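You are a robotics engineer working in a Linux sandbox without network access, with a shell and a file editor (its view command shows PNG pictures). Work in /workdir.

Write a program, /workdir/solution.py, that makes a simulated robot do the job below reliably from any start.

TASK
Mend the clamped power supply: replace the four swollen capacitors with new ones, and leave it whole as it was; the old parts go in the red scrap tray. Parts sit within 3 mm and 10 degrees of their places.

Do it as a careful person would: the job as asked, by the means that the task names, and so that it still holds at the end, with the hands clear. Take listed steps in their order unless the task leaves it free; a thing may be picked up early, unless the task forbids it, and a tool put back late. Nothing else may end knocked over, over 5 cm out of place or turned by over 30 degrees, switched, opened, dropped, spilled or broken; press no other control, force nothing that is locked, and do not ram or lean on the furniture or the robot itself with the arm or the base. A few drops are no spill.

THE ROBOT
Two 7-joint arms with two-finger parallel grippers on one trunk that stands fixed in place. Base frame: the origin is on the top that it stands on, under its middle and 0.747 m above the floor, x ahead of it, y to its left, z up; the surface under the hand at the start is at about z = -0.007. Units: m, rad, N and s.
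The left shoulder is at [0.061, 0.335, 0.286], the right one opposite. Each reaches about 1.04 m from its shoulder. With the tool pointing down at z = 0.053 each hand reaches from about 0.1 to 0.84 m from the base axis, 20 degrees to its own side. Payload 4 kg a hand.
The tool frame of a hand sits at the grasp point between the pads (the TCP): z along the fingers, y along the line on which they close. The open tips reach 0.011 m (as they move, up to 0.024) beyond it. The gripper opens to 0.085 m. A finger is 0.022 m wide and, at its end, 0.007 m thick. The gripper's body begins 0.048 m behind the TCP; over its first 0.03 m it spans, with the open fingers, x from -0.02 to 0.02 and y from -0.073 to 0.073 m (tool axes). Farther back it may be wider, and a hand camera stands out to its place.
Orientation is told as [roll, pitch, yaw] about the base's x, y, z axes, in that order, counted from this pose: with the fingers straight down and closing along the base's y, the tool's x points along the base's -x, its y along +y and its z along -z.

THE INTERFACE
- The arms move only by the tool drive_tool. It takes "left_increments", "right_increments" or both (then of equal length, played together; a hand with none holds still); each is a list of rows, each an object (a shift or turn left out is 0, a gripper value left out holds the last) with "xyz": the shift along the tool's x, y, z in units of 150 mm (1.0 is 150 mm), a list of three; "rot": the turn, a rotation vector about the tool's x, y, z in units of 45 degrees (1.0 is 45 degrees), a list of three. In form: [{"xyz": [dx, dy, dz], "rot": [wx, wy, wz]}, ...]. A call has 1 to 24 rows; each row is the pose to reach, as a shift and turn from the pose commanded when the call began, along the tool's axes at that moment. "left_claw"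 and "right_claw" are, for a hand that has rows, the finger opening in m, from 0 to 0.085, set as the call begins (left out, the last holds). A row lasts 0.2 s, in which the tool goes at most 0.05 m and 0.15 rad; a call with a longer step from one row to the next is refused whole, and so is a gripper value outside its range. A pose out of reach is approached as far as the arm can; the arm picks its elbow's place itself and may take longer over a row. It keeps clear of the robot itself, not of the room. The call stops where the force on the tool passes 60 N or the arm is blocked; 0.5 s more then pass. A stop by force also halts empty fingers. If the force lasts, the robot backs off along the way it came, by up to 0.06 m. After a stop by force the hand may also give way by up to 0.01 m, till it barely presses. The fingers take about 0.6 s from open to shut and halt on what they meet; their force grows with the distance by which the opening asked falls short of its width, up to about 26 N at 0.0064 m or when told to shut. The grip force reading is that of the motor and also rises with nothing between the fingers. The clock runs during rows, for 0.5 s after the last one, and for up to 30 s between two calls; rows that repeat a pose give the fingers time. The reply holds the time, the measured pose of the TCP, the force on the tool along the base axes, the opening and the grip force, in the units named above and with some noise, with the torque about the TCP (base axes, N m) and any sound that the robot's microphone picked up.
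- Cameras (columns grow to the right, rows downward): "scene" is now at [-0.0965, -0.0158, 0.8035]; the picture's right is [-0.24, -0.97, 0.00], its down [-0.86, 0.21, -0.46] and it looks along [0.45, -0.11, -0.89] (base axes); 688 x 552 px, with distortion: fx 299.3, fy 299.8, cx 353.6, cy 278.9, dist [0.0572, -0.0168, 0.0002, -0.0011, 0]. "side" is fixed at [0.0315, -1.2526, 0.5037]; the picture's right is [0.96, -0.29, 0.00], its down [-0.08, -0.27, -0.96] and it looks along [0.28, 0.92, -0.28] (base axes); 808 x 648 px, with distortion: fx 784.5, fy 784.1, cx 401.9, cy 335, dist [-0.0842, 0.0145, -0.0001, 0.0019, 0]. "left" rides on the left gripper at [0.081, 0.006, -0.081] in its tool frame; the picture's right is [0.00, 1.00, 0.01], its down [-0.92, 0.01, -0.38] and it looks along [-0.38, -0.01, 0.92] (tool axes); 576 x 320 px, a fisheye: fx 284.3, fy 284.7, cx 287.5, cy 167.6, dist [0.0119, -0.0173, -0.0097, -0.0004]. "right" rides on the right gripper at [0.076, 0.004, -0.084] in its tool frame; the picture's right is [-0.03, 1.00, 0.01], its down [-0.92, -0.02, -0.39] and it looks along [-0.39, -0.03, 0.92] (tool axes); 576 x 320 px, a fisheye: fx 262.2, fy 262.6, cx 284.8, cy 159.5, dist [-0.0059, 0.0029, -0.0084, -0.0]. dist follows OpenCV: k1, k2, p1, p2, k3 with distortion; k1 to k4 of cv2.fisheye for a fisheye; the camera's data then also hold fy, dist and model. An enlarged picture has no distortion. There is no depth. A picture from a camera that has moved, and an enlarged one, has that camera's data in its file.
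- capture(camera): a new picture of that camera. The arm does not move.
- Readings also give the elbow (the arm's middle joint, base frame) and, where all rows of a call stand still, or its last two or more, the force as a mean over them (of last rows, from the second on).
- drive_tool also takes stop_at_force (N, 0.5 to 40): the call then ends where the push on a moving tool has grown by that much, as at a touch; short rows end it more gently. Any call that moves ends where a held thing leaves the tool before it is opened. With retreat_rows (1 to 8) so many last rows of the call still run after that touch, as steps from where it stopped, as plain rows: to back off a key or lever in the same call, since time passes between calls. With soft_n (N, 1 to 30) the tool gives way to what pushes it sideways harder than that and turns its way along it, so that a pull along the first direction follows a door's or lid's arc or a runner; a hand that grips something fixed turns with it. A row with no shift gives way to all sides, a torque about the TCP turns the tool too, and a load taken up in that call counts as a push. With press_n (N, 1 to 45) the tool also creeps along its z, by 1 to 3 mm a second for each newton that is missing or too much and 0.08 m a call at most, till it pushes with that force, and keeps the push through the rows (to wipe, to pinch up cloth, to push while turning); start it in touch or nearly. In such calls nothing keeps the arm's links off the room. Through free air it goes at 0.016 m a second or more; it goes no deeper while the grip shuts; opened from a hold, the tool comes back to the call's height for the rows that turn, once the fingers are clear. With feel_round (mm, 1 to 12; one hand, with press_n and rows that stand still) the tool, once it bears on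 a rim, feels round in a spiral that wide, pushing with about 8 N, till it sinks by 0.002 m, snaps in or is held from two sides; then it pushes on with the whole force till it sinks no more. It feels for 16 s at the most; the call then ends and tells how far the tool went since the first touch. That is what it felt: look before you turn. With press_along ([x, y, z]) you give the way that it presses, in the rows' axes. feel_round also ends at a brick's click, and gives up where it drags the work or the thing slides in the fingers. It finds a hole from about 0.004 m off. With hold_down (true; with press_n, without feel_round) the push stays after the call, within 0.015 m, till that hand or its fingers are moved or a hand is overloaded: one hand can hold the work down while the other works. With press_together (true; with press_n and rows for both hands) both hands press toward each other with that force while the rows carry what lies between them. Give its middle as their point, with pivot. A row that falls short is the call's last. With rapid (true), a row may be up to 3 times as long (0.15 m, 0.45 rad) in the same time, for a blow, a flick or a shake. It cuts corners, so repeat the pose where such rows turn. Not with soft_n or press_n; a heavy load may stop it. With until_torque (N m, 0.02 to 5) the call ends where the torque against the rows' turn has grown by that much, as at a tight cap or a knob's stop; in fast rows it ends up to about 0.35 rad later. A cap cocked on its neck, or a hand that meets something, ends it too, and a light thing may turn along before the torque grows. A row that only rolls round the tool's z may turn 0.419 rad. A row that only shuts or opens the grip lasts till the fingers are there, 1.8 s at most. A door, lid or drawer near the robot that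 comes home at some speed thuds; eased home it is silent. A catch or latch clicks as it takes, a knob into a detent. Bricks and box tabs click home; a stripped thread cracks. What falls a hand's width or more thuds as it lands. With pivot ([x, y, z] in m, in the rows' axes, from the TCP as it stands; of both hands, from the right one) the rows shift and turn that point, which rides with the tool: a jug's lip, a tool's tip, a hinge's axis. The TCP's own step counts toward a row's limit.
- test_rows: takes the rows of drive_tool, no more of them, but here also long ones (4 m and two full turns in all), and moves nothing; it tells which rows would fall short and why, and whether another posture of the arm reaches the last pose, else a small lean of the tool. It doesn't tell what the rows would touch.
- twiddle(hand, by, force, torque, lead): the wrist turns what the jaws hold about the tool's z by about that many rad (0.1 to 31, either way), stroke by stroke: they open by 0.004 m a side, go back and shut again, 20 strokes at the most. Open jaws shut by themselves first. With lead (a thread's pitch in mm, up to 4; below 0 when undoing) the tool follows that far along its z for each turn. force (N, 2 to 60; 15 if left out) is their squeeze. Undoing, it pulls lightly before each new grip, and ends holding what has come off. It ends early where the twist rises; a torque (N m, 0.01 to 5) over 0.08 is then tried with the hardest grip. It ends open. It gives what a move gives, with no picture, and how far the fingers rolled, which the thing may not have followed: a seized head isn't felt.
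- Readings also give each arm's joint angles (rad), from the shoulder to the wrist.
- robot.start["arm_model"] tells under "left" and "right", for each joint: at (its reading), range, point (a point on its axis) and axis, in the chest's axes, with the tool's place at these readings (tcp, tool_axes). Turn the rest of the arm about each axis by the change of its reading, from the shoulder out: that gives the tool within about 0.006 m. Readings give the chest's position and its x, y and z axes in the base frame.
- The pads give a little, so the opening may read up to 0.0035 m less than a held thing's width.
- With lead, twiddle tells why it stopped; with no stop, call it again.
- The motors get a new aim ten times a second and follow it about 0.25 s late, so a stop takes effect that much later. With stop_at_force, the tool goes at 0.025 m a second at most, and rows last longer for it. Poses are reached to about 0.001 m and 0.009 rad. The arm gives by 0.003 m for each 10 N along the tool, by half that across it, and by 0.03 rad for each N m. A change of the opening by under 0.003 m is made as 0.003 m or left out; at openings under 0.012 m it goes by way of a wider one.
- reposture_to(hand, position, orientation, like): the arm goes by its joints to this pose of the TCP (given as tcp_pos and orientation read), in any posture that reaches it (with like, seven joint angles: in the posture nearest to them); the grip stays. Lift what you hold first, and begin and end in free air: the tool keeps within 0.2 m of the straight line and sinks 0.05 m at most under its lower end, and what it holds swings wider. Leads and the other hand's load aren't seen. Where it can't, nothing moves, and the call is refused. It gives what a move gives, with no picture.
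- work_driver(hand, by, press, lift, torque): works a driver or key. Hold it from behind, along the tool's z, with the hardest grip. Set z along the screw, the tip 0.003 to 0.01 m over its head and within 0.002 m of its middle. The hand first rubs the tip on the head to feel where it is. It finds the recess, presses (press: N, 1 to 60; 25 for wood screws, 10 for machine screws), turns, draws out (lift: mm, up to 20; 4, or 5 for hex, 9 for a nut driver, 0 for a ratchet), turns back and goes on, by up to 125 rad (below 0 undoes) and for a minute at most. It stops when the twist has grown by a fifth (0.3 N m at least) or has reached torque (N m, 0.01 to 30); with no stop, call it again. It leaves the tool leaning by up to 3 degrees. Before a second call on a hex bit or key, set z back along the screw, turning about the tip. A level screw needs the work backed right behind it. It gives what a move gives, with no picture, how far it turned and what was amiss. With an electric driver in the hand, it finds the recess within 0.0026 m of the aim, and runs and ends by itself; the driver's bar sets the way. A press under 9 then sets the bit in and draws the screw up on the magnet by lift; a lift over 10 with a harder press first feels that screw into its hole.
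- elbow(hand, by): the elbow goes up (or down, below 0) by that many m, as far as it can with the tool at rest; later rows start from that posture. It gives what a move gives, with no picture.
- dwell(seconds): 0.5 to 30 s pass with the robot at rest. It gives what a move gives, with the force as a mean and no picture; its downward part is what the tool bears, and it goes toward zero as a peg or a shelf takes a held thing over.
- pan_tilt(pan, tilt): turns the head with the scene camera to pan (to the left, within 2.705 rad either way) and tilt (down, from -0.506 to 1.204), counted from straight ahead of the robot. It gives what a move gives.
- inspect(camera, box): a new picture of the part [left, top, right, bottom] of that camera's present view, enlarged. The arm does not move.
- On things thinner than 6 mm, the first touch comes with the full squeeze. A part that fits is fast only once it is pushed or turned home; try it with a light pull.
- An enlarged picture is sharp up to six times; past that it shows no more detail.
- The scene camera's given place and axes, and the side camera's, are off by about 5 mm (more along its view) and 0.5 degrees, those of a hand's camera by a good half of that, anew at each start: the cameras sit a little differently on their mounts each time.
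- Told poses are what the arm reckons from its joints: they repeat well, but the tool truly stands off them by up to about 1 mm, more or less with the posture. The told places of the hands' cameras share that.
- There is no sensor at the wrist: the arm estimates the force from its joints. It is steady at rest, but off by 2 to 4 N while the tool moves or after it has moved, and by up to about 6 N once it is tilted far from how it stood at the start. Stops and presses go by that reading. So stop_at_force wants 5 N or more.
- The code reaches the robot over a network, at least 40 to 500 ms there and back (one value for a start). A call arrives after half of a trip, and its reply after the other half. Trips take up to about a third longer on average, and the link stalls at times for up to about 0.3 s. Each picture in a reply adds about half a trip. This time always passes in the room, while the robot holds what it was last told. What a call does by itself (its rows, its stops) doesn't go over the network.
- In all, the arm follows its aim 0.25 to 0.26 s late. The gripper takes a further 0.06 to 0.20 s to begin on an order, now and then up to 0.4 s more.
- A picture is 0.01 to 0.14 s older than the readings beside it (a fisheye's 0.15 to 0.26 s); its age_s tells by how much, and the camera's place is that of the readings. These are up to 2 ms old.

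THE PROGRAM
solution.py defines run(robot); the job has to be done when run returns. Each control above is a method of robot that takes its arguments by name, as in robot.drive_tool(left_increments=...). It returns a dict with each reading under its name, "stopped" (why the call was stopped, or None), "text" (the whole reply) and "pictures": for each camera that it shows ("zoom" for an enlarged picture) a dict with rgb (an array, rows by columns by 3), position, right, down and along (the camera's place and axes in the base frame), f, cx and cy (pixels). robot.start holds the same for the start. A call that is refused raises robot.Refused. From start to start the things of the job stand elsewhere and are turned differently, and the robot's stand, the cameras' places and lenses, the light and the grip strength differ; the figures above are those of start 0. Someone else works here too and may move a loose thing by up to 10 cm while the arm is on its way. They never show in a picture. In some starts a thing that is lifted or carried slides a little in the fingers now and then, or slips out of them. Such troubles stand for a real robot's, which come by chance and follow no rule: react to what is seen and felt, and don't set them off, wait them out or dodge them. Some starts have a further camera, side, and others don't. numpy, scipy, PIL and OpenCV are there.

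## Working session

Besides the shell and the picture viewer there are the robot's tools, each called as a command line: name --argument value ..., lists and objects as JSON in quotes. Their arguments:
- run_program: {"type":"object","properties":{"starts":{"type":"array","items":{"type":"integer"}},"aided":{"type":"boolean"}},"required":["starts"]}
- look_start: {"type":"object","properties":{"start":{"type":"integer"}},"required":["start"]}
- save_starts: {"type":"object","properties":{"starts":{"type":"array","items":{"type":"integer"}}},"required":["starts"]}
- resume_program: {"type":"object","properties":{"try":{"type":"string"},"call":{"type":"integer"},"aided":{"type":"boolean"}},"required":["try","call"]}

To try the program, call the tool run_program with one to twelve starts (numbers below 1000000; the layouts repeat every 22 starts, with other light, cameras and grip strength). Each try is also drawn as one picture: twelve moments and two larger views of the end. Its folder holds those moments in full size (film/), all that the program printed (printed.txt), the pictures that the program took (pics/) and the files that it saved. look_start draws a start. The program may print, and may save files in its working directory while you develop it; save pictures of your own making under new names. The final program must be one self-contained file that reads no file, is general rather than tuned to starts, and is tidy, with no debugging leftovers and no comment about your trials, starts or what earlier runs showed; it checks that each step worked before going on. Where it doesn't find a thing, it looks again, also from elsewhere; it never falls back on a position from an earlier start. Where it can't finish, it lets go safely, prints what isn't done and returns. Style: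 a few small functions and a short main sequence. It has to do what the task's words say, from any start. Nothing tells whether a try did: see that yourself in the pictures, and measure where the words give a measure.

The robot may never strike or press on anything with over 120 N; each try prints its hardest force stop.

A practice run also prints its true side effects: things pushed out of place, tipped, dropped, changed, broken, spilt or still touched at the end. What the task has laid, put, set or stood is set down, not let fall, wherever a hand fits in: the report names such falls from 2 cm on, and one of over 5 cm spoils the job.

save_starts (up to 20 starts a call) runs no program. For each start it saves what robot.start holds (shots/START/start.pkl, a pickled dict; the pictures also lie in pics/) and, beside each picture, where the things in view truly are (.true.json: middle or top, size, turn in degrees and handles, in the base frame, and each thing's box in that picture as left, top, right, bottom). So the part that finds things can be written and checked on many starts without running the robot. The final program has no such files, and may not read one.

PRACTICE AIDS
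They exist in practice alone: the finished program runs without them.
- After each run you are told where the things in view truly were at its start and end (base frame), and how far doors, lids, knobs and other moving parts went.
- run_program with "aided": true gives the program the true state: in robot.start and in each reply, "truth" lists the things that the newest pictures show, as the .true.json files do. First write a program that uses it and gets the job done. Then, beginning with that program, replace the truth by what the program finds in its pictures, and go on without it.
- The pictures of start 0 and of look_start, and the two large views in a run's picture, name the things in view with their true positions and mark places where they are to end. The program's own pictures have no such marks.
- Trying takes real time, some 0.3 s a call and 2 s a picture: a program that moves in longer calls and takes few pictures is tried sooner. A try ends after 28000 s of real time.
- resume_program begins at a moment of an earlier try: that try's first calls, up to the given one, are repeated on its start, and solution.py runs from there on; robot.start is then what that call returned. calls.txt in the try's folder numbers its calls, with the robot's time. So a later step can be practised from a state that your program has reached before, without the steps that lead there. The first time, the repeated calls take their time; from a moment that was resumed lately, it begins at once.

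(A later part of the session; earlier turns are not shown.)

```bash
cd /workdir && cat src/f_work.py
```

```text
# ---------------------------------------------------------------- handling

# Tool poses in which a can that is held by its top is so aslant that it lies down at the origin.
LAYING = downward((0, 0, 0), [0], 24) @ pose((0.024, 0, 0), 0.7 * Y) @ pose(-0.037 * Z)
TRAY_LOOKOUT = pose((-0.08, 0, -0.11))
ATTEMPTS = 6


def check_hold(arm, across=False):
    """Makes sure that the hand holds its load, and, if asked, that it does so across the can."""
    if not arm.holding or across and abs(arm.opening - 2 * arm.load.size.radius + MM) > 3.5 * MM:
        raise Setback(f"the {arm.name} hand doesn't hold the capacitor")


def top_grips(can, yaws, depth):
    """Tool poses that take the can along its axis, with the tips so far down from its top."""
    return can.pose @ frame((can.size.length - depth + TIP) * Z, circle(yaws), -Z)


def grasp(arm, can, target, opening, across=True):
    """Closes in along the fingers, feeling for anything in the way, and grips."""
    arm.move(backed(target, 0.028)[0], claw=opening, rest=1)
    arm.move(target, step=4 * MM, stop_at_force=8)
    try:
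        if norm(origin(arm.pose - target)) > 3 * MM:
            raise Setback("something is in the fingers' way")
        arm.grip(0)
        arm.load = can.moved(inv(arm.aim))
        check_hold(arm, across)
    except Setback:
        arm.grip(opening)
        arm.move(backed(target, 0.03)[0])
        raise


def draw_out(arm, distance):
    """Draws what the hand holds back along the fingers, twisting it to and fro if it sticks."""
    for _ in range(5):
        start = arm.aim
        if arm.move(backed(start, 0.012)[0], step=3 * MM, rest=1) or not arm.holding:
            break
        for twist in (0.25, -0.25, 0.25, -0.25, 0.25, -0.25, 0):
            arm.move(frame(origin(arm.pose), axis(start, 0), axis(start)) @ pose(-2 * MM * Z, twist * Z))
    arm.move(backed(arm.aim, distance - 0.012)[0], step=0.015, rest=1)
    check_hold(arm)


def set_down(arm, ground):
    """Lowers what the hand holds till it touches, lets go and draws the hand back."""
    fall = place(arm.aim, TIP * Z)[0, 2] - ground
    arm.shift(-max(fall - 0.06, 0) * Z)
    arm.shift(-min(fall, 0.06) * Z, step=3 * MM, stop_at_force=6)
    arm.grip(arm.opening + 12 * MM)
    arm.move(backed(arm.aim, 0.015)[0], step=5 * MM)
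    arm.shift(0.06 * Z)


def lay_aside(cell, arm):
    """Lays the capacitor in the hand down on its side on a clear part of the mat."""
    spot = cell.free_spot()
    tools = downward(spot + 0.022 * Z, (0, 0.3, 0.6, 0.8, 1)) @ pose(-arm.load.point(0.5))
    courses = np.stack([pose(0.06 * Z) @ tools, tools], axis=1)
    _, index, _ = cell.choose(courses, arm.opening + 12 * MM, [arm], wanted=4 * MM,
                              bonus=-5 * np.maximum(np.abs(axis(tools @ arm.load.pose)[:, 2]), 0.3))
    cell.travel(arm, courses[index, 0])
    set_down(arm, spot[2])
    return spot + 0.01 * Z


def novelty(cell, tools):
    """Below zero for grips that are like those which have failed."""
    marks = np.array([TIP * Z, 0.02 * Y + TIP * Z, -0.02 * Z])
    return -1.5 * sum(np.exp(-(norm(place(tools - missed, marks), axis=-1).mean(axis=-1) / 0.008) ** 2)
                      for missed in cell.tried_grips)


def plan_scrapping(cell):
    """The arm that suits all the seats and the tray best, and its way of laying a can down."""
    seats = np.stack([top_grips(seat, around(12), 0) for seat in cell.seated], axis=1)
    tools = pose(origin(cell.bench.tray[0]) + 0.02 * Z) @ LAYING
    plans = [cell.choose(np.stack([tools @ TRAY_LOOKOUT, tools], axis=1), 0.04, [arm],
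                         bonus=np.median(cell.comfort(arm, seats))) for arm in cell.arms]
    arm, index, _ = max(plans, key=lambda plan: plan[2])
    return arm, LAYING[index]


def pull_out(cell, seat):
    """Pulls the swollen capacitor straight out of its seat."""
    opening = 2 * seat.size.radius + 13 * MM
    courses = backed(top_grips(seat, around(24), 17 * MM), 0.06, 0)
    arm, index, _ = cell.choose(courses, opening, [cell.scrapper], seat, 4 * MM,
                                novelty(cell, courses[:, 1]))
    cell.travel(arm, courses[index, 0])
    cell.tried_grips.append(courses[index, 1])
    grasp(arm, seat, courses[index, 1], opening)
    try:
        draw_out(arm, 0.06)
    finally:
        if arm.holding or "pop" in arm.sounds:
            cell.seated.remove(seat)


def look_at_tray(cell, arm):
    """Brings the hand up to the tray, wherever that stands now, and gives a view of it."""
    for _ in range(4):
        rim, half = cell.bench.tray
        cell.travel(arm, pose(origin(rim) + 0.02 * Z) @ cell.laying @ TRAY_LOOKOUT)
        arm.move(arm.aim)
        view = arm.look(origin(rim), 0.16)
        seen, _, contrast = fit_rectangle([view], rim, half, TRAY_COLOUR, (0.02, 0.02, 0, 0.15, 0),
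                                          (20 * MM, 7 * MM, 2 * MM))
        if contrast > 0.3 and norm(origin(seen - rim)) < 0.025:
            cell.bench.tray = seen, half
            return view
        cell.bench.tray = find_tray(cell.head_views(1), cell.bench)
    raise Setback("the scrap tray is not to be found")


def look_in_tray(cell, arm):
    """Spots just over the tray's floor, the free room round each, and the area that is taken."""
    view = look_at_tray(cell, arm)
    rim, half = cell.bench.tray
    floor = place(rim, floor_grid((TRAY_FLOOR + 10 - TRAY_HEIGHT) * MM * Z, half[0], MM))
    inside = distance_to([(rim, np.append(half, 1))], floor) < -7 * MM
    redness = view.sample(floor, MM)[..., RED]
    free = inside & (redness > 0.65 * np.percentile(redness[inside], 60))
    room = cv2.distanceTransform(np.uint8(free), cv2.DIST_L2, 5) * MM
    return floor[free][::7], room[free][::7], np.sum(inside & ~free) * MM ** 2


def tray_has_more(cell, arm, size):
    """Whether the tray holds a capacitor more than it did."""
    *_, area = look_in_tray(cell, arm)
    more = area > cell.scrap_area + 2 * size.radius ** 2
    cell.scrap_area = area if more else cell.scrap_area
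    return more


def scrap(cell, arm, size):
    """Lays the old capacitor in the hand down on a free part of the tray's floor."""
    spots, room, _ = look_in_tray(cell, arm)
    tools = pose(spots) @ cell.laying
    _, index, _ = cell.choose(tools[:, None], arm.opening + 12 * MM, [arm], wanted=5 * MM,
                              bonus=200 * np.minimum(room, 0.03))
    check_hold(arm)
    arm.move(pose(0.05 * Z) @ tools[index])
    check_hold(arm)
    set_down(arm, spots[index, 2] - 0.01)
    if not tray_has_more(cell, arm, size):
        raise Setback("the old capacitor is not in the tray")


def side_grips(can, heights, inset, pitches):
    """Tool poses that grip the can across, with a point of the pads on its axis at these heights.

    That point lies just behind the tips and by the inset toward the can's top.
    """
    height, roll, pitch, flip, depth = combinations(heights, around(24), pitches, (0, np.pi), (4 * MM, 6 * MM))
    level = frame(origin(can.pose), Z + 0.01 * X, axis(can.pose))
    return (level @ pose(vectors(0, 0, height), vectors(0, 0, roll)) @ frame(0, Z, -X)
            @ pose(turn=vectors(0, pitch, 0))
            @ pose(vectors(-inset * np.cos(pitch), 0, depth - TIP), vectors(0, 0, flip)))


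def plan_pick(cell, can, fitters, pickers):
    """The best way to pick the can up: its merit, its kind, the arm, the tool's pose, the opening.

    Taken by the "top" it can be fitted at once, by the "foot" it can be passed on to one of the
    fitting hands; otherwise it has to be laid "aside" and taken anew.
    """
    size, width = can.size, 2 * can.size.radius
    endways = side_grips(can, [(size.length - size.pin_length) / 2], 0, [0]) @ pose(turn=np.pi / 2 * Z)
    kinds = [(0.0, "top", fitters, top_grips(can, around(24), TOP_DEPTH), width),
             (0.0, "foot", [cell.other(arm) for arm in fitters],
              side_grips(can, [5 * MM], 6 * MM, (0, 0.2, 0.4)), width),
             (-1.1, "aside", pickers, side_grips(can, np.linspace(-0.1, 1.1, 5) * size.length, 0,
                                              (-1.2, -0.8, -0.4, 0, 0.4, 0.8, 1.2)), width),
             (-1.8, "aside", pickers, np.vstack([endways @ pose(x * MM * X) for x in (-6, 0, 6)]),
              size.length + size.pin_length)]
    plans = []
    for (worth, kind, arms, tools, span), gap in product(kinds, (4.5 * MM, 2.5 * MM)):
        tools, arms = tools[lean_of(tools) < 0.75], [arm for arm in arms if arm in pickers]
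        if len(tools) and arms:
            arm, index, merit = cell.choose(backed(tools, 0.07, 0.03, 0.012, 0), span + 2 * gap,
                                            arms, can, 4 * MM, novelty(cell, tools))
            plans.append((merit + worth + 400 * (gap - 4.5 * MM), kind, arm, tools[index], span + 2 * gap))
    return max(plans, key=lambda plan: plan[0])


def find_new_parts(cell, size):
    """Brings the list of the loose capacitors up to date, till it has a new one of this size."""
    def add(points):
        for point in points:
            if not any(can.is_at(point) for can in cell.loose):
                examine(cell, point)
        return any(can.size == size and not can.old for can in cell.loose)

    points = spot_new_parts(cell.head_views(2), cell.bench, cell.seated)
    cell.loose = [can for can in cell.loose if any(map(can.is_at, points))]
    if not add(points) and not any(add(spot_new_parts(views, cell.bench, cell.seated))
                                   for views in cell.sweep()):
        raise Setback(f"no new {size.name} capacitor is to be found")


def examine(cell, point, old=False):
    """Looks closely for a loose capacitor at the point, and lists it if there is one."""
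    try:
        views = cell.close_views(point)
    except Setback:
        return None
    can = find_capacitor(views, point, [cell.bench.size(name) for name in SIZES], old)
    if not can or any(seat.is_at(can.point(0.5), 0.01) for seat in cell.seated):
        return None
    cell.loose = [known for known in cell.loose if not known.is_at(can.point(0.5), 0.012)] + [can]
    return can


def approach(cell, arm, can, target):
    """Brings the hand over the can and looks whether it still lies there.

    Gives the can and the tool's target, both corrected by what is seen.
    """
    cell.travel(arm, backed(target, 0.07)[0])
    arm.grip(0.06)
    cell.loose.remove(can)
    offset = drift(arm.look(can.point(0.5), 0.04), can)
    if offset is None:
        raise Setback("the capacitor no longer lies where it did")
    cell.tried_grips.append(target)
    return can.moved(pose(offset)), pose(offset) @ target


def pick_up_stray(cell, arm, size):
    """Finds an old capacitor that has got out of the hand and picks it up."""
    points = spot_changes(cell.first_views, cell.head_views(2), cell.bench)
    can = next((can for point in points if (can := examine(cell, point, True)) and can.size == size), None)
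    if not can:
        raise Setback("the old capacitor that got away is not to be found")
    *_, target, opening = plan_pick(cell, can, cell.arms, [arm])
    grasp(arm, *approach(cell, arm, can, target), opening, across=False)
    draw_out(arm, 0.09)


def pick_up_new(cell, seat):
    """Gets a new capacitor for the seat into a hand, by its top; gives that arm."""
    uprights = backed(top_grips(seat, around(12), TOP_DEPTH), 0, 0.06)
    fitters = [arm for arm in cell.arms if np.median(cell.comfort(arm, uprights)) > -0.8]
    find_new_parts(cell, seat.size)
    cans = [can for can in cell.loose if can.size == seat.size and not can.old]
    for _ in range(4):
        _, kind, arm, target, opening, can = max(
            ((*plan_pick(cell, can, fitters, cell.arms), can) for can in cans), key=lambda plan: plan[0])
        can, target = approach(cell, arm, can, target)
        if kind == "top":
            take_by_top(arm, can, seat)
        else:
            grasp(arm, can, target, opening, across=kind == "foot")
        draw_out(arm, 0.09)
        cell.tried_grips.pop()
        if kind != "aside":
            return arm if kind == "top" else hand_over(cell, arm, seat)
        cans = [examine(cell, lay_aside(cell, arm))]
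        if not cans[0] or cans[0].size != seat.size:
            break
    raise Setback("the new capacitor can't be taken by its foot")


def plan_meeting(cell, giver):
    """Poses of the two tools in which the free hand has the can's top between its fingers."""
    taker, held = cell.other(giver), giver.load
    takes = top_grips(held, around(12), TOP_DEPTH)
    mine, theirs = hand_spheres(giver.opening), hand_spheres(giver.opening + 0.016)
    mine, theirs = mine[mine[:, 3] > 9 * MM], theirs[theirs[:, 3] > 9 * MM]
    turned = takes[:, None] @ pose(turn=np.outer((-0.4, 0, 0.4), Z))
    gaps = norm(place(turned, theirs[:, :3])[..., None, :] - mine[:, :3], axis=-1) - mine[:, 3] - theirs[:, 3:]
    gaps = gaps.min(axis=(1, 2, 3))
    takes = takes[gaps >= min(gaps.max(), 0.012)]
    apart = np.arccos(-axis(held.pose)[2])
    x, y, z, heading, share = combinations((0.32, 0.38, 0.44), (-0.05, 0.03, 0.11, 0.19), (0.07, 0.11, 0.17),
                                           (-0.4, 0, 0.4), (0.35, 0.5, 0.65))
    across = circle(heading + np.sign(taker.shoulder[1]) * np.pi / 2)
    tops = [np.sin(tilt)[:, None] * across + np.cos(tilt)[:, None] * Z
            for tilt in (apart * (1 - share), np.pi - apart * share)]
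    gives = frame(vectors(x, y, z + origin(cell.bench.mat)[2]), tops[1] + 0.05 * X, tops[0]) @ inv(
        frame(held.point(1), Z + 0.05 * X, axis(held.pose)))
    boxes = cell.obstacles()
    merit = -(4 * z + 0.1 * np.abs(giver.joints_for(gives) - giver.joints).max(axis=1))[:, None]
    for arm, courses in ((giver, backed(gives[:, None], 0.07, 0)), (taker, backed(gives[:, None] @ takes, 0.06, 0))):
        merit = merit + 3 * shortfall(clearance(boxes, courses, 0.045), 0.03) + cell.comfort(arm, courses, 0.4)
    place_index, take_index = np.unravel_index(merit.argmax(), merit.shape)
    return gives[place_index], gives[place_index] @ takes[take_index]


def look_at_top(arm, can):
    """The new can ahead of the hand as views from two sides show it, with its stripe."""
    start, views = arm.aim, []
    for side in (0.025, -0.025):
        arm.move(start @ pose((-0.02, side, 0)), rest=2, claw=0.06)
        views.append(arm.look(can.point(0.7), 0.035))
    seen, score = fit_top(views, can, 3 * MM, 0.08)
    seen, clearness = find_stripe(views, seen)
    if score < 0.55 or clearness < 0.1:
        raise Setback("the capacitor's top and stripe are not to be seen")
    return seen


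def take_by_top(arm, can, seat):
    """Grips the can ahead of the hand by its top, so that the wrist can turn its stripe to the mark."""
    seen, opening = look_at_top(arm, can), 2 * can.size.radius + 14 * MM
    facing = axis(arm.aim, 0) @ seen.pose[:3, :3]
    turns = np.array([0, 0.2, -0.2, 0.4, -0.4])
    yaws = np.arctan2(facing[1], facing[0]) + turns
    wrist_room = arm.limits[1, 6] - np.abs(arm.joints_for(top_grips(seat, yaws, TOP_DEPTH))[:, 6])
    target = top_grips(seen, yaws[np.minimum(wrist_room, 0.3).argmax()], TOP_DEPTH)
    arm.move(backed(target, 0.04)[0], claw=opening)
    grasp(arm, seen, target, opening)


def hand_over(cell, giver, seat):
    """Passes the can to the other hand; gives that arm."""
    taker = cell.other(giver)
    give, take = plan_meeting(cell, giver)
    cell.travel(giver, give)
    check_hold(giver, across=True)
    taker.grip(0.06)
    cell.travel(taker, backed(take, 0.06)[0], alone=False)
    take_by_top(taker, giver.load.moved(giver.pose), seat)
    giver.grip(giver.opening + 12 * MM)
    giver.move(backed(give, 0.07)[0])
    return taker


def measure_load(arm):
    """Finds, with the hand's camera, how the can now sits in the fingers."""
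    check_hold(arm, across=True)
    can = arm.load.moved(arm.pose)
    can, score = fit_top([arm.look(can.point(0.5), 0.03)], can, 2.5 * MM, 0.1)
    if score < 0.6:
        raise Setback("the capacitor sits askew in the fingers")
    arm.load = can.moved(inv(arm.pose))


def measure_seat(cell, arm, seat):
    """Brings the can over the seat and gives the seat as the hand's camera shows it."""
    hover, views = pose(0.06 * Z) @ seat.pose @ inv(arm.load.pose), []
    cell.travel(arm, hover)
    for side in (0.03, -0.03):
        arm.move(hover @ pose((-0.005, side, 0)), rest=2)
        views.append(arm.look(origin(seat.pose), 0.03))
    seen, contrast = fit_seat(views, seat)
    if contrast < 0.2:
        raise Setback("the empty seat is not to be seen")
    return seen


def set_on_holes(arm, seat):
    """Lowers the can, stripe to the mark, till its pins touch; gives the tool's pose for home."""
    for height in (0.035, 0.012):
        arm.move(pose(height * Z) @ seat.pose @ inv(arm.load.pose), step=0.012, rest=2)
        measure_load(arm)
    home = seat.pose @ inv(arm.load.pose)
    arm.move(pose(9 * MM * Z) @ home, step=3 * MM, rest=1)
    arm.shift(origin(home - arm.pose) * [1, 1, 0], rest=1)
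    arm.shift(-0.011 * Z, step=MM, stop_at_force=6)
    return home


def press_home(arm, seat):
    """Gets the can's pins into the seat's holes, presses till it snaps in, and lets go."""
    def press(force, **options):
        if "snap" not in arm.sounds:
            arm.move(arm.aim, rest=6, press_n=force, press_along=(-arm.aim[2, :3]).tolist(), **options)

    def in_holes():
        return origin(arm.pose - home)[2] < 0.7 * seat.size.pin_length

    for _ in range(4):
        home = set_on_holes(arm, seat)
        press(10)
        if not in_holes():
            press(15, feel_round=2.5)
        for force in (16, 22, 30):
            if in_holes():
                press(force)
        if "snap" in arm.sounds:
            arm.grip(arm.opening + 12 * MM)
            arm.move(backed(arm.aim, 0.06)[0], step=0.012)
            return
        draw_out(arm, 0.02)
    raise Setback("the capacitor doesn't snap into its seat")


# ---------------------------------------------------------------- the job

def remove_old(cell, seat):
    if not cell.scrapper:
        cell.scrapper, cell.laying = plan_scrapping(cell)
    if seat in cell.seated:
        pull_out(cell, seat)
    elif tray_has_more(cell, cell.scrapper, seat.size):
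        return
    else:
        pick_up_stray(cell, cell.scrapper, seat.size)
    scrap(cell, cell.scrapper, seat.size)


def fit_new(cell, seat):
    arm = pick_up_new(cell, seat)
    for _ in range(3):
        seen = measure_seat(cell, arm, seat)
        press_home(arm, seen)
        can = look_at_top(arm, seen)
        error = inv(seen.pose) @ can.pose
        if norm(origin(error)) < 3 * MM and norm(rotation_vector(error)) < np.radians(10):
            cell.seated.append(seat)
            return
        take_by_top(arm, can, seat)
        draw_out(arm, 0.06)
    raise Setback("the new capacitor doesn't sit as it should")


def let_go(cell):
    """Draws the hands back from the work, lays down on the mat what they hold, and parks them."""
    for arm in sorted(cell.arms, key=lambda arm: arm.holding):
        with suppress(Setback):
            if not arm.parked:
                arm.move(backed(arm.aim, 0.04)[0])
            if arm.holding:
                lay_aside(cell, arm)
            cell.park(arm)


def attempt(task, step, cell, *arguments):
    """Tries a step several times; tells whether it is done, and prints it if it is not."""
    for _ in range(ATTEMPTS):
        try:
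            step(cell, *arguments)
            return True
        except (Setback, cell.robot.Refused) as setback:
            reason = setback
        let_go(cell)
        cell.gazes.rotate(not cell.first_views)
    print(f"Not done: {task} ({reason}), and all that comes after it.")
    return False


def run(robot):
    cell = Cell(robot)
    if attempt("finding the power supply and the tray", survey, cell):
        for (task, step), seat in product((("scrapping a swollen", remove_old), ("fitting a new", fit_new)),
                                          cell.seated):
            if not attempt(f"{task} {seat.size.name} capacitor", step, cell, seat):
                return
        let_go(cell)
```

```bash
cd /workdir && cat src/c_bench.py src/d_parts.py
```

```text
# ---------------------------------------------------------------- the things on the bench
# Nominal sizes in mm, to be multiplied by the measured scale; blocks are (x0, x1, y0, y1, top).

MAT_SIZE, MAT_THICKNESS = (750, 550), 12
RACK = (289, 351, -232, 25, 12)
WALLS = [(-2000, 2000, 295, 900, 2000), (-1200, -600, -2000, 2000, 2000)]
LEAFLET_FOOT, LEAFLET_LEAN, LEAFLET = (50, 65, 0), np.radians(30), (-222, 222, 0, 110, 318)
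BOARD_SIZE, BOARD_HEIGHT, BOARD_EDGE = (191.7, 196.8), 26, 1.5
CHASSIS = (-112, 112, -105, 105, 2)
COMPONENTS = [(-8, 30, 36, 68, 22), (-3, 23, -16, 7, 20), (47, 80, 52, 73, 21),
              (-3, 26, -69, -52, 21), (-80, -56, -79, -55, 12), (-46, -22, -79, -55, 12)]
SMALL_COMPONENTS = [(-17, -7, 76, 86, 14), (29, 39, 22, 32, 14), (31, 41, -85, -75, 14),
                    (-68, -50, 79, 87, 13), (52, 82, -90, -82, 11)]
CLAMPS = [(x - 10, x + 10, y - 8, y + 8, 10) for x in (-100, 100) for y in (-82, 82)]
SEATS = [(-45, 46, "large"), (-45, -12, "large"), (62, 0, "small"), (62, -52, "small")]
SIZES = {"large": (12.5, 32, 9, 6, 10, 17.5), "small": (9, 28, 6.5, 6, 7.5, 14)}
MARK = np.radians(55)
TRAY_HEIGHT, TRAY_FLOOR, TRAY_COLOUR = 36, 4, (0, -0.5, 1)
ROBOT_FEET = [(-60, 65, -45, 45, 130), (-160, 10, -35, 35, 900),
              (5, 115, 275, 385, 350), (5, 115, -385, -275, 350)]


@dataclass(frozen=True)
class Size:
    """The measures of one kind of capacitor and of the ring that is printed round its seat."""
    name: str
    radius: float
    length: float
    disc: float
    pin_length: float
    pin_pitch: float
    ring: float


@dataclass(eq=False)
class Capacitor:
    """Its pose lies in the can's bottom, with z toward the top and x toward the stripe."""
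    pose: np.ndarray
    size: Size
    old: bool = False

    def point(self, share):
        return origin(self.pose) + share * self.size.length * axis(self.pose)

    def box(self, margin=0.0):
        half = np.array([0.9 * self.size.radius, 0.9 * self.size.radius, self.size.length / 2])
        return self.pose @ pose(half * Z), half + margin

    def moved(self, by):
        return replace(self, pose=by @ self.pose)

    def is_at(self, point, within=0.016):
        return norm((self.point(0.5) - point)[:2]) < within


def blocks(base, scale, listed, depth=40):
    """Boxes (middle pose, half sizes) for blocks that are listed in the frame base."""
    corners = np.array([[(x0, y0, -depth), (x1, y1, top)] for x0, x1, y0, y1, top in listed])
    return [(base @ pose((high + low) / 2), (high - low) / 2) for low, high in corners * scale * MM]


def distance_to(boxes, points):
    nearest = np.full(points.shape[:-1], np.inf)
    for middle, half in boxes:
        excess = np.abs((points - origin(middle)) @ middle[:3, :3]) - half
        nearest = np.minimum(nearest, norm(np.maximum(excess, 0), axis=-1)
                             + np.minimum(excess.max(axis=-1), 0))
    return nearest


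def in_line(boxes, eye, points):
    """Whether the line of sight through each point meets one of the boxes."""
    met = np.zeros(points.shape[:-1], bool)
    for middle, half in boxes:
        start, ways = place(inv(middle), eye), (points - eye) @ middle[:3, :3] + 1e-9
        spans = np.array([(-half - start) / ways, (half - start) / ways])
        met |= spans.max(axis=0).min(axis=-1) > np.maximum(spans.min(axis=0).max(axis=-1), 0)
    return met


@dataclass
class Bench:
    """Where the top of the blue mat and of the circuit board lie, and what stands on them."""
    mat: np.ndarray
    board: np.ndarray
    scale: float
    tray: tuple = None

    def size(self, name):
        return Size(name, *np.multiply(SIZES[name], self.scale * MM))

    def seats(self):
        """The capacitors as they stand when they are home."""
        return [Capacitor(self.board @ frame(vectors(x, y, 0) * self.scale * MM, -Y, Z),
                          self.size(name)) for x, y, name in SEATS]

    def walls(self):
        return blocks(self.mat, self.scale, WALLS)

    def leaflet(self):
        foot = self.mat @ pose(np.multiply(LEAFLET_FOOT, self.scale * MM), -LEAFLET_LEAN * X)
        return blocks(foot, self.scale, [LEAFLET], 0)

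    def tray_walls(self):
        if self.tray is None:
            return []
        x, y = self.tray[1] / MM
        return blocks(self.tray[0], 1, [(-x, 8 - x, -y, y, 0), (x - 8, x, -y, y, 0),
                                        (-x, x, -y, 8 - y, 0), (-x, x, y - 8, y, 0),
                                        (-x, x, -y, y, TRAY_FLOOR - TRAY_HEIGHT)])

    def fixtures(self):
        on_mat = [(-MAT_SIZE[0] / 2, MAT_SIZE[0] / 2, -MAT_SIZE[1] / 2, MAT_SIZE[1] / 2, 0),
                  (-2000, 2000, -2000, 2000, -MAT_THICKNESS), RACK]
        on_board = [CHASSIS] + COMPONENTS + SMALL_COMPONENTS + CLAMPS
        return (blocks(self.mat, self.scale, on_mat, 500) + blocks(self.board, self.scale, on_board)
                + self.leaflet() + self.tray_walls() + self.walls() + blocks(pose(), 1, ROBOT_FEET))


# ---------------------------------------------------------------- finding the large things

def floor_grid(middle, half, step):
    ticks = np.arange(-half, half, step)
    return vectors(ticks[None, :], ticks[:, None], 0) + middle


def blobs(mask, grid, thickness):
    """The grid points of each patch of the mask that is so many cells thick, largest first."""
    kernel = cv2.getStructuringElement(cv2.MORPH_ELLIPSE, (thickness, thickness))
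    count, labels = cv2.connectedComponents(
        cv2.morphologyEx(mask.astype(np.uint8), cv2.MORPH_OPEN, kernel))
    return sorted((grid[labels == label] for label in range(1, count)), key=len, reverse=True)


def enclose(patches, name):
    """Pose and half sides (the longer first) of the rectangle round the largest patch."""
    if not patches:
        raise Setback(f"the {name} is not to be seen")
    (x, y), sides, angle = cv2.minAreaRect((patches[0][:, :2] / MM).astype(np.float32))
    turn = np.radians(angle + (90 if sides[0] < sides[1] else 0))
    return pose((x * MM, y * MM, patches[0][0, 2]), turn * Z), np.sort(sides)[::-1] * MM / 2


def edge_contrast(view, inside, outside, blur, colour=None):
    """How much more of the colour (weights of the layers) lies inside; without one, any step."""
    step = view.sample(inside, blur) - view.sample(outside, blur)
    return np.tanh(3 * norm(step, axis=-1) if colour is None else step @ np.float32(colour))


def fit_rectangle(views, start, half, colour, spread, widths):
    """Fits a rectangle, from coarse edge widths to fine.

    The spread is that of x, y, z, turn and scale.  Gives the pose, the scale and the contrast.
    """
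    along = np.linspace(-0.75, 0.75, 25)
    outward = np.repeat([X, -X, Y, -Y], len(along), axis=0)
    edge = (outward + np.cross(Z, outward) * np.tile(along, 4)[:, None]) * [*half, 0]

    def contrast(trials):
        poses = start @ pose(trials[:, :3], trials[:, 3:4] * Z)
        inside, outside = (place(poses, edge * (1 + trials[:, 4, None, None]) + way * outward)
                           for way in (-width, width))
        return np.mean([edge_contrast(view, inside, outside, width * 0.7, colour) for view in views],
                       axis=(0, 2))

    best = None
    for width in widths:
        best, score = search(contrast, np.multiply(spread, (width / widths[0]) ** 0.7), best)
    return start @ pose(best[:3], best[3] * Z), 1 + best[4], score


def spot_board(view):
    """The rough pose and scale of the circuit board in a view of the whole bench."""
    grid = floor_grid((0.45, 0, 0.03), 0.45, 3 * MM)
    layers = view.sample(grid, 3 * MM)
    warmth = np.clip(-layers[..., BLUE] - layers[..., RED] / 2, -0.2, 0.6) * view.shows(grid)
    middle = grid.reshape(-1, 3)[cv2.blur(warmth, (55, 55)).argmax()]
    half = np.multiply(BOARD_SIZE, MM / 2)
    fits = [fit_rectangle([view], pose(middle, turn * Z), half, -Y, (0.015, 0.015, 0, 0.15, 0.03),
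                          (10 * MM, 3 * MM)) for turn in around(4) / 4]
    board, scale, contrast = max(fits, key=lambda fit: fit[2])
    if contrast < 0.25:
        raise Setback("the power supply is not to be seen")
    tops = np.array([((x0 + x1) / 2 + side * (x1 - x0), (y0 + y1) / 2, top - 3)
                     for x0, x1, y0, y1, top in COMPONENTS for side in (-0.3, 0.3)])
    turned = board @ pose(turn=around(4)[:, None] * Z)
    covered = view.sample(place(turned, tops * scale * MM), 3 * MM)[..., BLUE].mean(axis=-1)
    return turned[covered.argmax()], scale


def find_mat(view, board, scale):
    """The pose of the blue mat, which lies turned much as the board does."""
    grid = floor_grid(origin(board) - BOARD_HEIGHT * scale * MM * Z, 0.7, 4 * MM)
    layers = view.sample(grid, 3 * MM)
    blueness, seen = layers[..., BLUE] - layers[..., RED] / 2, view.shows(grid)
    mask = seen & (blueness > np.percentile(blueness[seen], (40, 96)).mean())
    rough, _ = enclose(blobs(mask, grid, 3), "blue mat")
    rough = frame(origin(rough), axis(rough, 0) * np.sign(axis(rough, 0) @ axis(board, 0)), Z)
    return fit_rectangle([view], rough, np.multiply(MAT_SIZE, scale * MM / 2), (0, 2, -1),
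                         (0.02, 0.02, 0, 0.04, 0), (20 * MM, 7 * MM, 2.5 * MM))[0]


def find_tray(views, bench):
    """The pose and the half sides of the red tray's rim."""
    grid = floor_grid(origin(bench.mat) + TRAY_HEIGHT * MM * Z, 0.5, 2 * MM)
    others = (bench.leaflet() + blocks(bench.mat, bench.scale, [RACK])
              + blocks(bench.board, bench.scale, [CHASSIS]))
    red = distance_to(bench.fixtures()[:1], grid) < 0.12
    for view in views:
        red &= view.shows(grid) & ~in_line(others, view.eye, grid)
        red &= view.sample(np.array([grid, grid - 0.02 * Z]), MM)[..., RED].min(axis=0) > 0.3
    red = cv2.morphologyEx(red.astype(np.uint8), cv2.MORPH_CLOSE, np.ones((5, 5)))
    return enclose([patch for patch in blobs(red, grid, 3) if len(patch) > 800], "scrap tray")


def spot_new_parts(views, bench, seated):
    """Rough places of things that are bluer than the mat, the clearest first."""
    grid = floor_grid((0.42, 0, origin(bench.mat)[2] + 0.01), 0.68, 2 * MM)
    on_mat = distance_to(bench.fixtures()[:1], grid) < 0.011
    ignored = bench.leaflet() + [can.box(5 * MM) for can in seated]
    excess = np.full(grid.shape[:2], -1.0)
    for view in views:
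        seen = view.shows(grid) & ~in_line(ignored, view.eye, grid)
        blueness = view.sample(grid, MM)[..., BLUE]
        ground = np.percentile(blueness[seen & on_mat if (seen & on_mat).any() else seen], 75)
        excess = np.maximum(excess, np.where(seen, blueness - ground, -1))
    warm = blocks(bench.mat, bench.scale, [RACK[:4] + (50,)]) + blocks(bench.board, bench.scale, [(-95, 95, -98, 98, 50)])
    excess += 0.25 * (distance_to(warm, grid) < -8 * MM)
    mask = cv2.morphologyEx(np.uint8(excess > 0.16), cv2.MORPH_CLOSE, np.ones((4, 4)))
    return [patch.mean(axis=0) for patch in blobs(mask, grid, 2) if 12 < len(patch) < 1500]


def spot_changes(before, after, bench):
    """Rough places outside the tray where something small has come or gone."""
    grid = floor_grid((0.42, 0, origin(bench.mat)[2] + 0.01), 0.68, 2 * MM)
    rim, half = bench.tray
    ignored = bench.leaflet() + blocks(pose(), 1, ROBOT_FEET[1:]) + [(rim, np.append(half, MM))]
    changed = np.zeros(grid.shape[:2], bool)
    for earlier, later in zip(before, after):
        change = later.sample(grid, 2 * MM) - earlier.sample(grid, 2 * MM)
        change = norm(change - cv2.blur(change, (35, 35)), axis=-1)
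        changed |= (change > 0.17) & later.shows(grid) & ~in_line(ignored, later.eye, grid)
    changed = cv2.morphologyEx(np.uint8(changed), cv2.MORPH_CLOSE, np.ones((4, 4)))
    return [patch.mean(axis=0) for patch in blobs(changed, grid, 4) if 20 < len(patch) < 900]


# ---------------------------------------------------------------- measuring a capacitor

# edge width, weight of the edges, spread in place and in turn, number of fits kept
CAN_STAGES = [(2.5 * MM, 0.3, 5 * MM, 0.4, 3), (MM, 1, 1.5 * MM, 0.15, 2), (0.4 * MM, 2, 0.5 * MM, 0.04, 1)]


def silhouette(middles, size, eye, margin, bevels=(0.5 * MM, 0.5 * MM)):
    """Points on the outline of cans (poses of their middles), grown by the margin.

    They come twelve each for the far end, the near end and the two sides.
    """
    sight = place(inv(middles), eye)[:, 0]
    facing = np.arctan2(sight[:, 1], sight[:, 0])[:, None]
    arc, side = np.linspace(-1.4, 1.4, 12), np.linspace(-0.85, 0.85, 12)
    limb = np.full(12, np.arccos(size.radius / max(norm(sight[0, :2]), 2 * size.radius)))
    angles = facing + np.concatenate([arc, arc + np.pi, limb, -limb])
    heights = np.sign(sight[:, 2:]) * np.concatenate([0 * arc - 1, 0 * arc + 1, side, side])
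    grown = margin - np.repeat([*bevels, 0, 0], 12)
    return place(middles, circle(angles, size.radius + grown, heights * (size.length / 2 + grown)))


def sleeve_mask(view, point):
    """A view whose layers all tell where the deep blue of a new capacitor's sleeve is."""
    near = view.sample(floor_grid(point, 0.02, MM), 0.5 * MM)[..., BLUE]
    blueness = cv2.GaussianBlur(view.layers[..., BLUE], (0, 0), 1)
    return view.showing(np.clip((blueness - np.percentile(near, 99) + 0.42) / 0.14, 0, 1))


def dark_mask(view, point):
    """A view whose layers all tell where the dark brown of an old capacitor's sleeve is."""
    near = view.sample(floor_grid(point, 0.016, MM), 0.5 * MM).reshape(-1, 3)
    sleeve = np.median(near[np.argsort(near[:, LIGHT] + np.abs(near[:, BLUE] + 0.1))[:150]], axis=0)
    difference = norm((cv2.GaussianBlur(view.layers, (0, 0), 1) - sleeve) * [0.7, 1, 1], axis=-1)
    return view.showing(np.clip((0.4 - difference) / 0.15, 0, 1))


def fit_can(views, masks, starts, size, stages=CAN_STAGES):
    """The best pose for the middle of a can of this size, from several starts, and its score."""
    def middles(trials):
        return start @ pose(trials[:, :3], vectors(trials[:, 3], trials[:, 4], 0))

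    def contrast(trials):
        total, poses = 0, middles(trials)
        for view, mask in zip(views, masks):
            core, inside, outside, beyond = (silhouette(poses, size, view.eye, margin) for margin in
                                             (-2.5 * MM - width / 2, -width, width, width + 0.7 * MM))
            sleeve = 0.5 * mask.sample(core, width * 0.7) - mask.sample(beyond, width * 0.7)
            total += sleeve[..., 0] + weight * edge_contrast(view, inside, outside, width * 0.7)
        return total.mean(axis=1) / len(views)

    for width, weight, shift, turn, kept in stages:
        fits = []
        for start in starts:
            best, score = search(contrast, [shift] * 3 + [turn] * 2, rounds=10, count=160)
            fits.append((middles(best[None])[0], score))
        fits.sort(key=lambda fit: -fit[1])
        starts = [middle for middle, _ in fits[:kept]]
    return fits[0]


def pin_evidence(views, can):
    """How clearly two thin lines stand out from the bottom of the can, at their best roll."""
    size = can.size
    side, depth = combinations((0, np.pi), np.linspace(0.15, 0.85, 6) * size.pin_length)
    pins = place(can.pose, circle(around(48)[:24, None] + side, size.pin_pitch / 2, -depth))
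    total = 0
    for view in views:
        sight = unit(view.eye - origin(can.pose))
        across = unit(np.cross(sight, axis(can.pose)))
        scans = view.sample(pins + np.arange(-6, 7)[:, None, None, None] * 0.3 * MM * across, 0.2 * MM)
        left, middle, right = scans[:-8], scans[4:-4], scans[8:]
        line = np.sqrt(np.maximum(((middle - left) * (middle - right)).sum(axis=-1), 0))
        total += np.tanh(3 * line.max(axis=0)).mean(axis=1)
    return total.max() / len(views)


def top_evidence(masks, can):
    """Above zero where the can's top is seen to be bare metal, below where it is blue."""
    disc = place(can.pose, circle(around(16), np.tile([0.3, 0.6], 8) * can.size.radius, can.size.length))
    return sum(max(axis(can.pose) @ unit(mask.eye - can.point(1)) - 0.3, 0)
               * (1 - 2 * mask.sample(disc, 0.2 * MM).mean()) for mask in masks)


def find_capacitor(views, point, sizes, old):
    """The capacitor, new or old, that lies or stands near the point, or None."""
    masks = [(dark_mask if old else sleeve_mask)(view, point) for view in views]
    starts = [frame(point, (1, 2, 3), way) for way in (X, Y, Z, X + Y, X - Y)]
    middle, score, size = max(((*fit_can(views, masks, starts, size), size) for size in sizes),
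                              key=lambda fit: fit[1])
    ends = [Capacitor(middle @ pose(turn=turn * X) @ pose(-size.length / 2 * Z), size, old)
            for turn in (0, np.pi)]
    can = max(ends, key=lambda end: pin_evidence(views, end) + top_evidence(masks, end))
    return can if score > 1.2 else None


def drift(view, can):
    """How far, along the ground, the can lies from where it was measured; None if it is gone."""
    mask = (dark_mask if can.old else sleeve_mask)(view, can.point(0.5))
    stages = [(width, weight, shift, 0.01, 1) for width, weight, shift, *_ in CAN_STAGES[1:]]
    middle, score = fit_can([view], [mask], [can.box()[0]], can.size, stages)
    sight, offset = origin(middle) - view.eye, origin(middle) - can.point(0.5)
    offset -= sight * offset[2] / sight[2]
    return offset if score > 1.1 and norm(offset) < 4.5 * MM else None


def fit_top(views, can, shift, tilt):
    """Refines the pose of a new capacitor whose top is in sight; also gives the fit's score.

    Shift and tilt tell how unsure the pose is.  Its x turns to the nearest arm of the top's cross.
    """
    size, angles = can.size, around(40)
    weights = np.repeat([0.5, 0.15, 0.175, 0.175], 12) / 12

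    def cans(trials):
        tops = can.pose @ pose(trials[:, :3] + size.length * Z, vectors(trials[:, 3], trials[:, 4], 0))
        return tops @ pose(-size.length * Z)

    def contrast(trials):
        poses, total = cans(trials), 0
        rims = [place(poses, circle(angles, size.disc + way, size.length)) for way in (-width, width)]
        for view in views:
            outlines = [silhouette(poses @ pose(size.length / 2 * Z), size, view.eye, way, (0.3 * MM, 0.7 * MM))
                        for way in (-width, width)]
            total += edge_contrast(view, *rims, width * 0.7, (0.5, -1, 0)).mean(axis=1)
            total += edge_contrast(view, *outlines, width * 0.7, (-0.5, 2, 0)) @ weights
        return total / len(views) - 0.01 * norm(trials[:, 3:] / tilt, axis=1) ** 2

    best = None
    for width, share in ((1.3 * MM, 1), (0.6 * MM, 0.4), (0.22 * MM * len(views), 0.2)):
        best, score = search(contrast, share * np.repeat([shift, tilt], [3, 2]), best, count=320)
    upright = cans(best[None])[0]
    turned = upright @ pose(turn=around(720)[:, None] * Z)
    line, *beside = (place(turned, vectors(np.linspace(0.2, 0.75, 10) * size.disc, side * 0.8 * MM, size.length))
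                     for side in (0, 1, -1))
    cross = sum(edge_contrast(view, side, line, 0.3 * MM, X).mean(axis=1) for view in views for side in beside)
    return Capacitor(turned[270 + np.roll(cross, 90).reshape(4, -1).sum(axis=0).argmax()], size), score


def find_stripe(views, can):
    """The can turned to that arm of its cross which points at the stripe, and how clear that is."""
    size, turned = can.size, can.pose @ pose(turn=around(4)[:, None] * Z)
    rim = size.disc + np.linspace(0.2, 0.7, 4) * (size.radius - size.disc)
    band, sleeve = (np.array([place(turned, circle(side * angle, rim, size.length - 0.3 * MM))
                              for side in (1, -1)]) for angle in (0.16, 0.46))
    paler = np.mean([edge_contrast(view, band, sleeve, 0.2 * MM, (0.4, -1, 0)).mean(axis=2).min(axis=0)
                     for view in views], axis=0)
    second, first = np.argsort(paler)[-2:]
    return replace(can, pose=turned[first]), paler[first] - paler[second]


def fit_seat(views, seat):
    """Refines the pose of an empty seat by its white ring and the white mark in it."""
    radius, line = seat.size.ring, 0.4 * MM
    angles, spoke = around(60), np.linspace(0.15, 0.85, 10) * seat.size.ring
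    open_angles = angles[np.abs(angles) > MARK + 0.15]
    edges = [(circle(angles, radius), circle(angles), line),
             (circle(open_angles, radius - 2 * line), -circle(open_angles), line)]
    edges += [(circle(side * MARK, spoke), circle(side * (MARK + np.pi / 2)), 1) for side in (1, -1)]

    def contrast(trials):
        poses = seat.pose @ pose(trials[:, :3], trials[:, 3:] * Z)
        white = place(poses, np.vstack([edge - min(width, most) * out for edge, out, most in edges]))
        bare = place(poses, np.vstack([edge + (2 * width - min(width, most)) * out for edge, out, most in edges]))
        return np.mean([edge_contrast(view, white, bare, width * 0.7, (0.7, 0.7, -0.7))
                        for view in views], axis=(0, 2))

    best = None
    for width in (1.5 * MM, 0.6 * MM, 0.25 * MM):
        best, score = search(contrast, np.multiply((1.2, 1.2, 1, 10), width), best)
    return Capacitor(seat.pose @ pose(best[:3], best[3] * Z), seat.size), score
```

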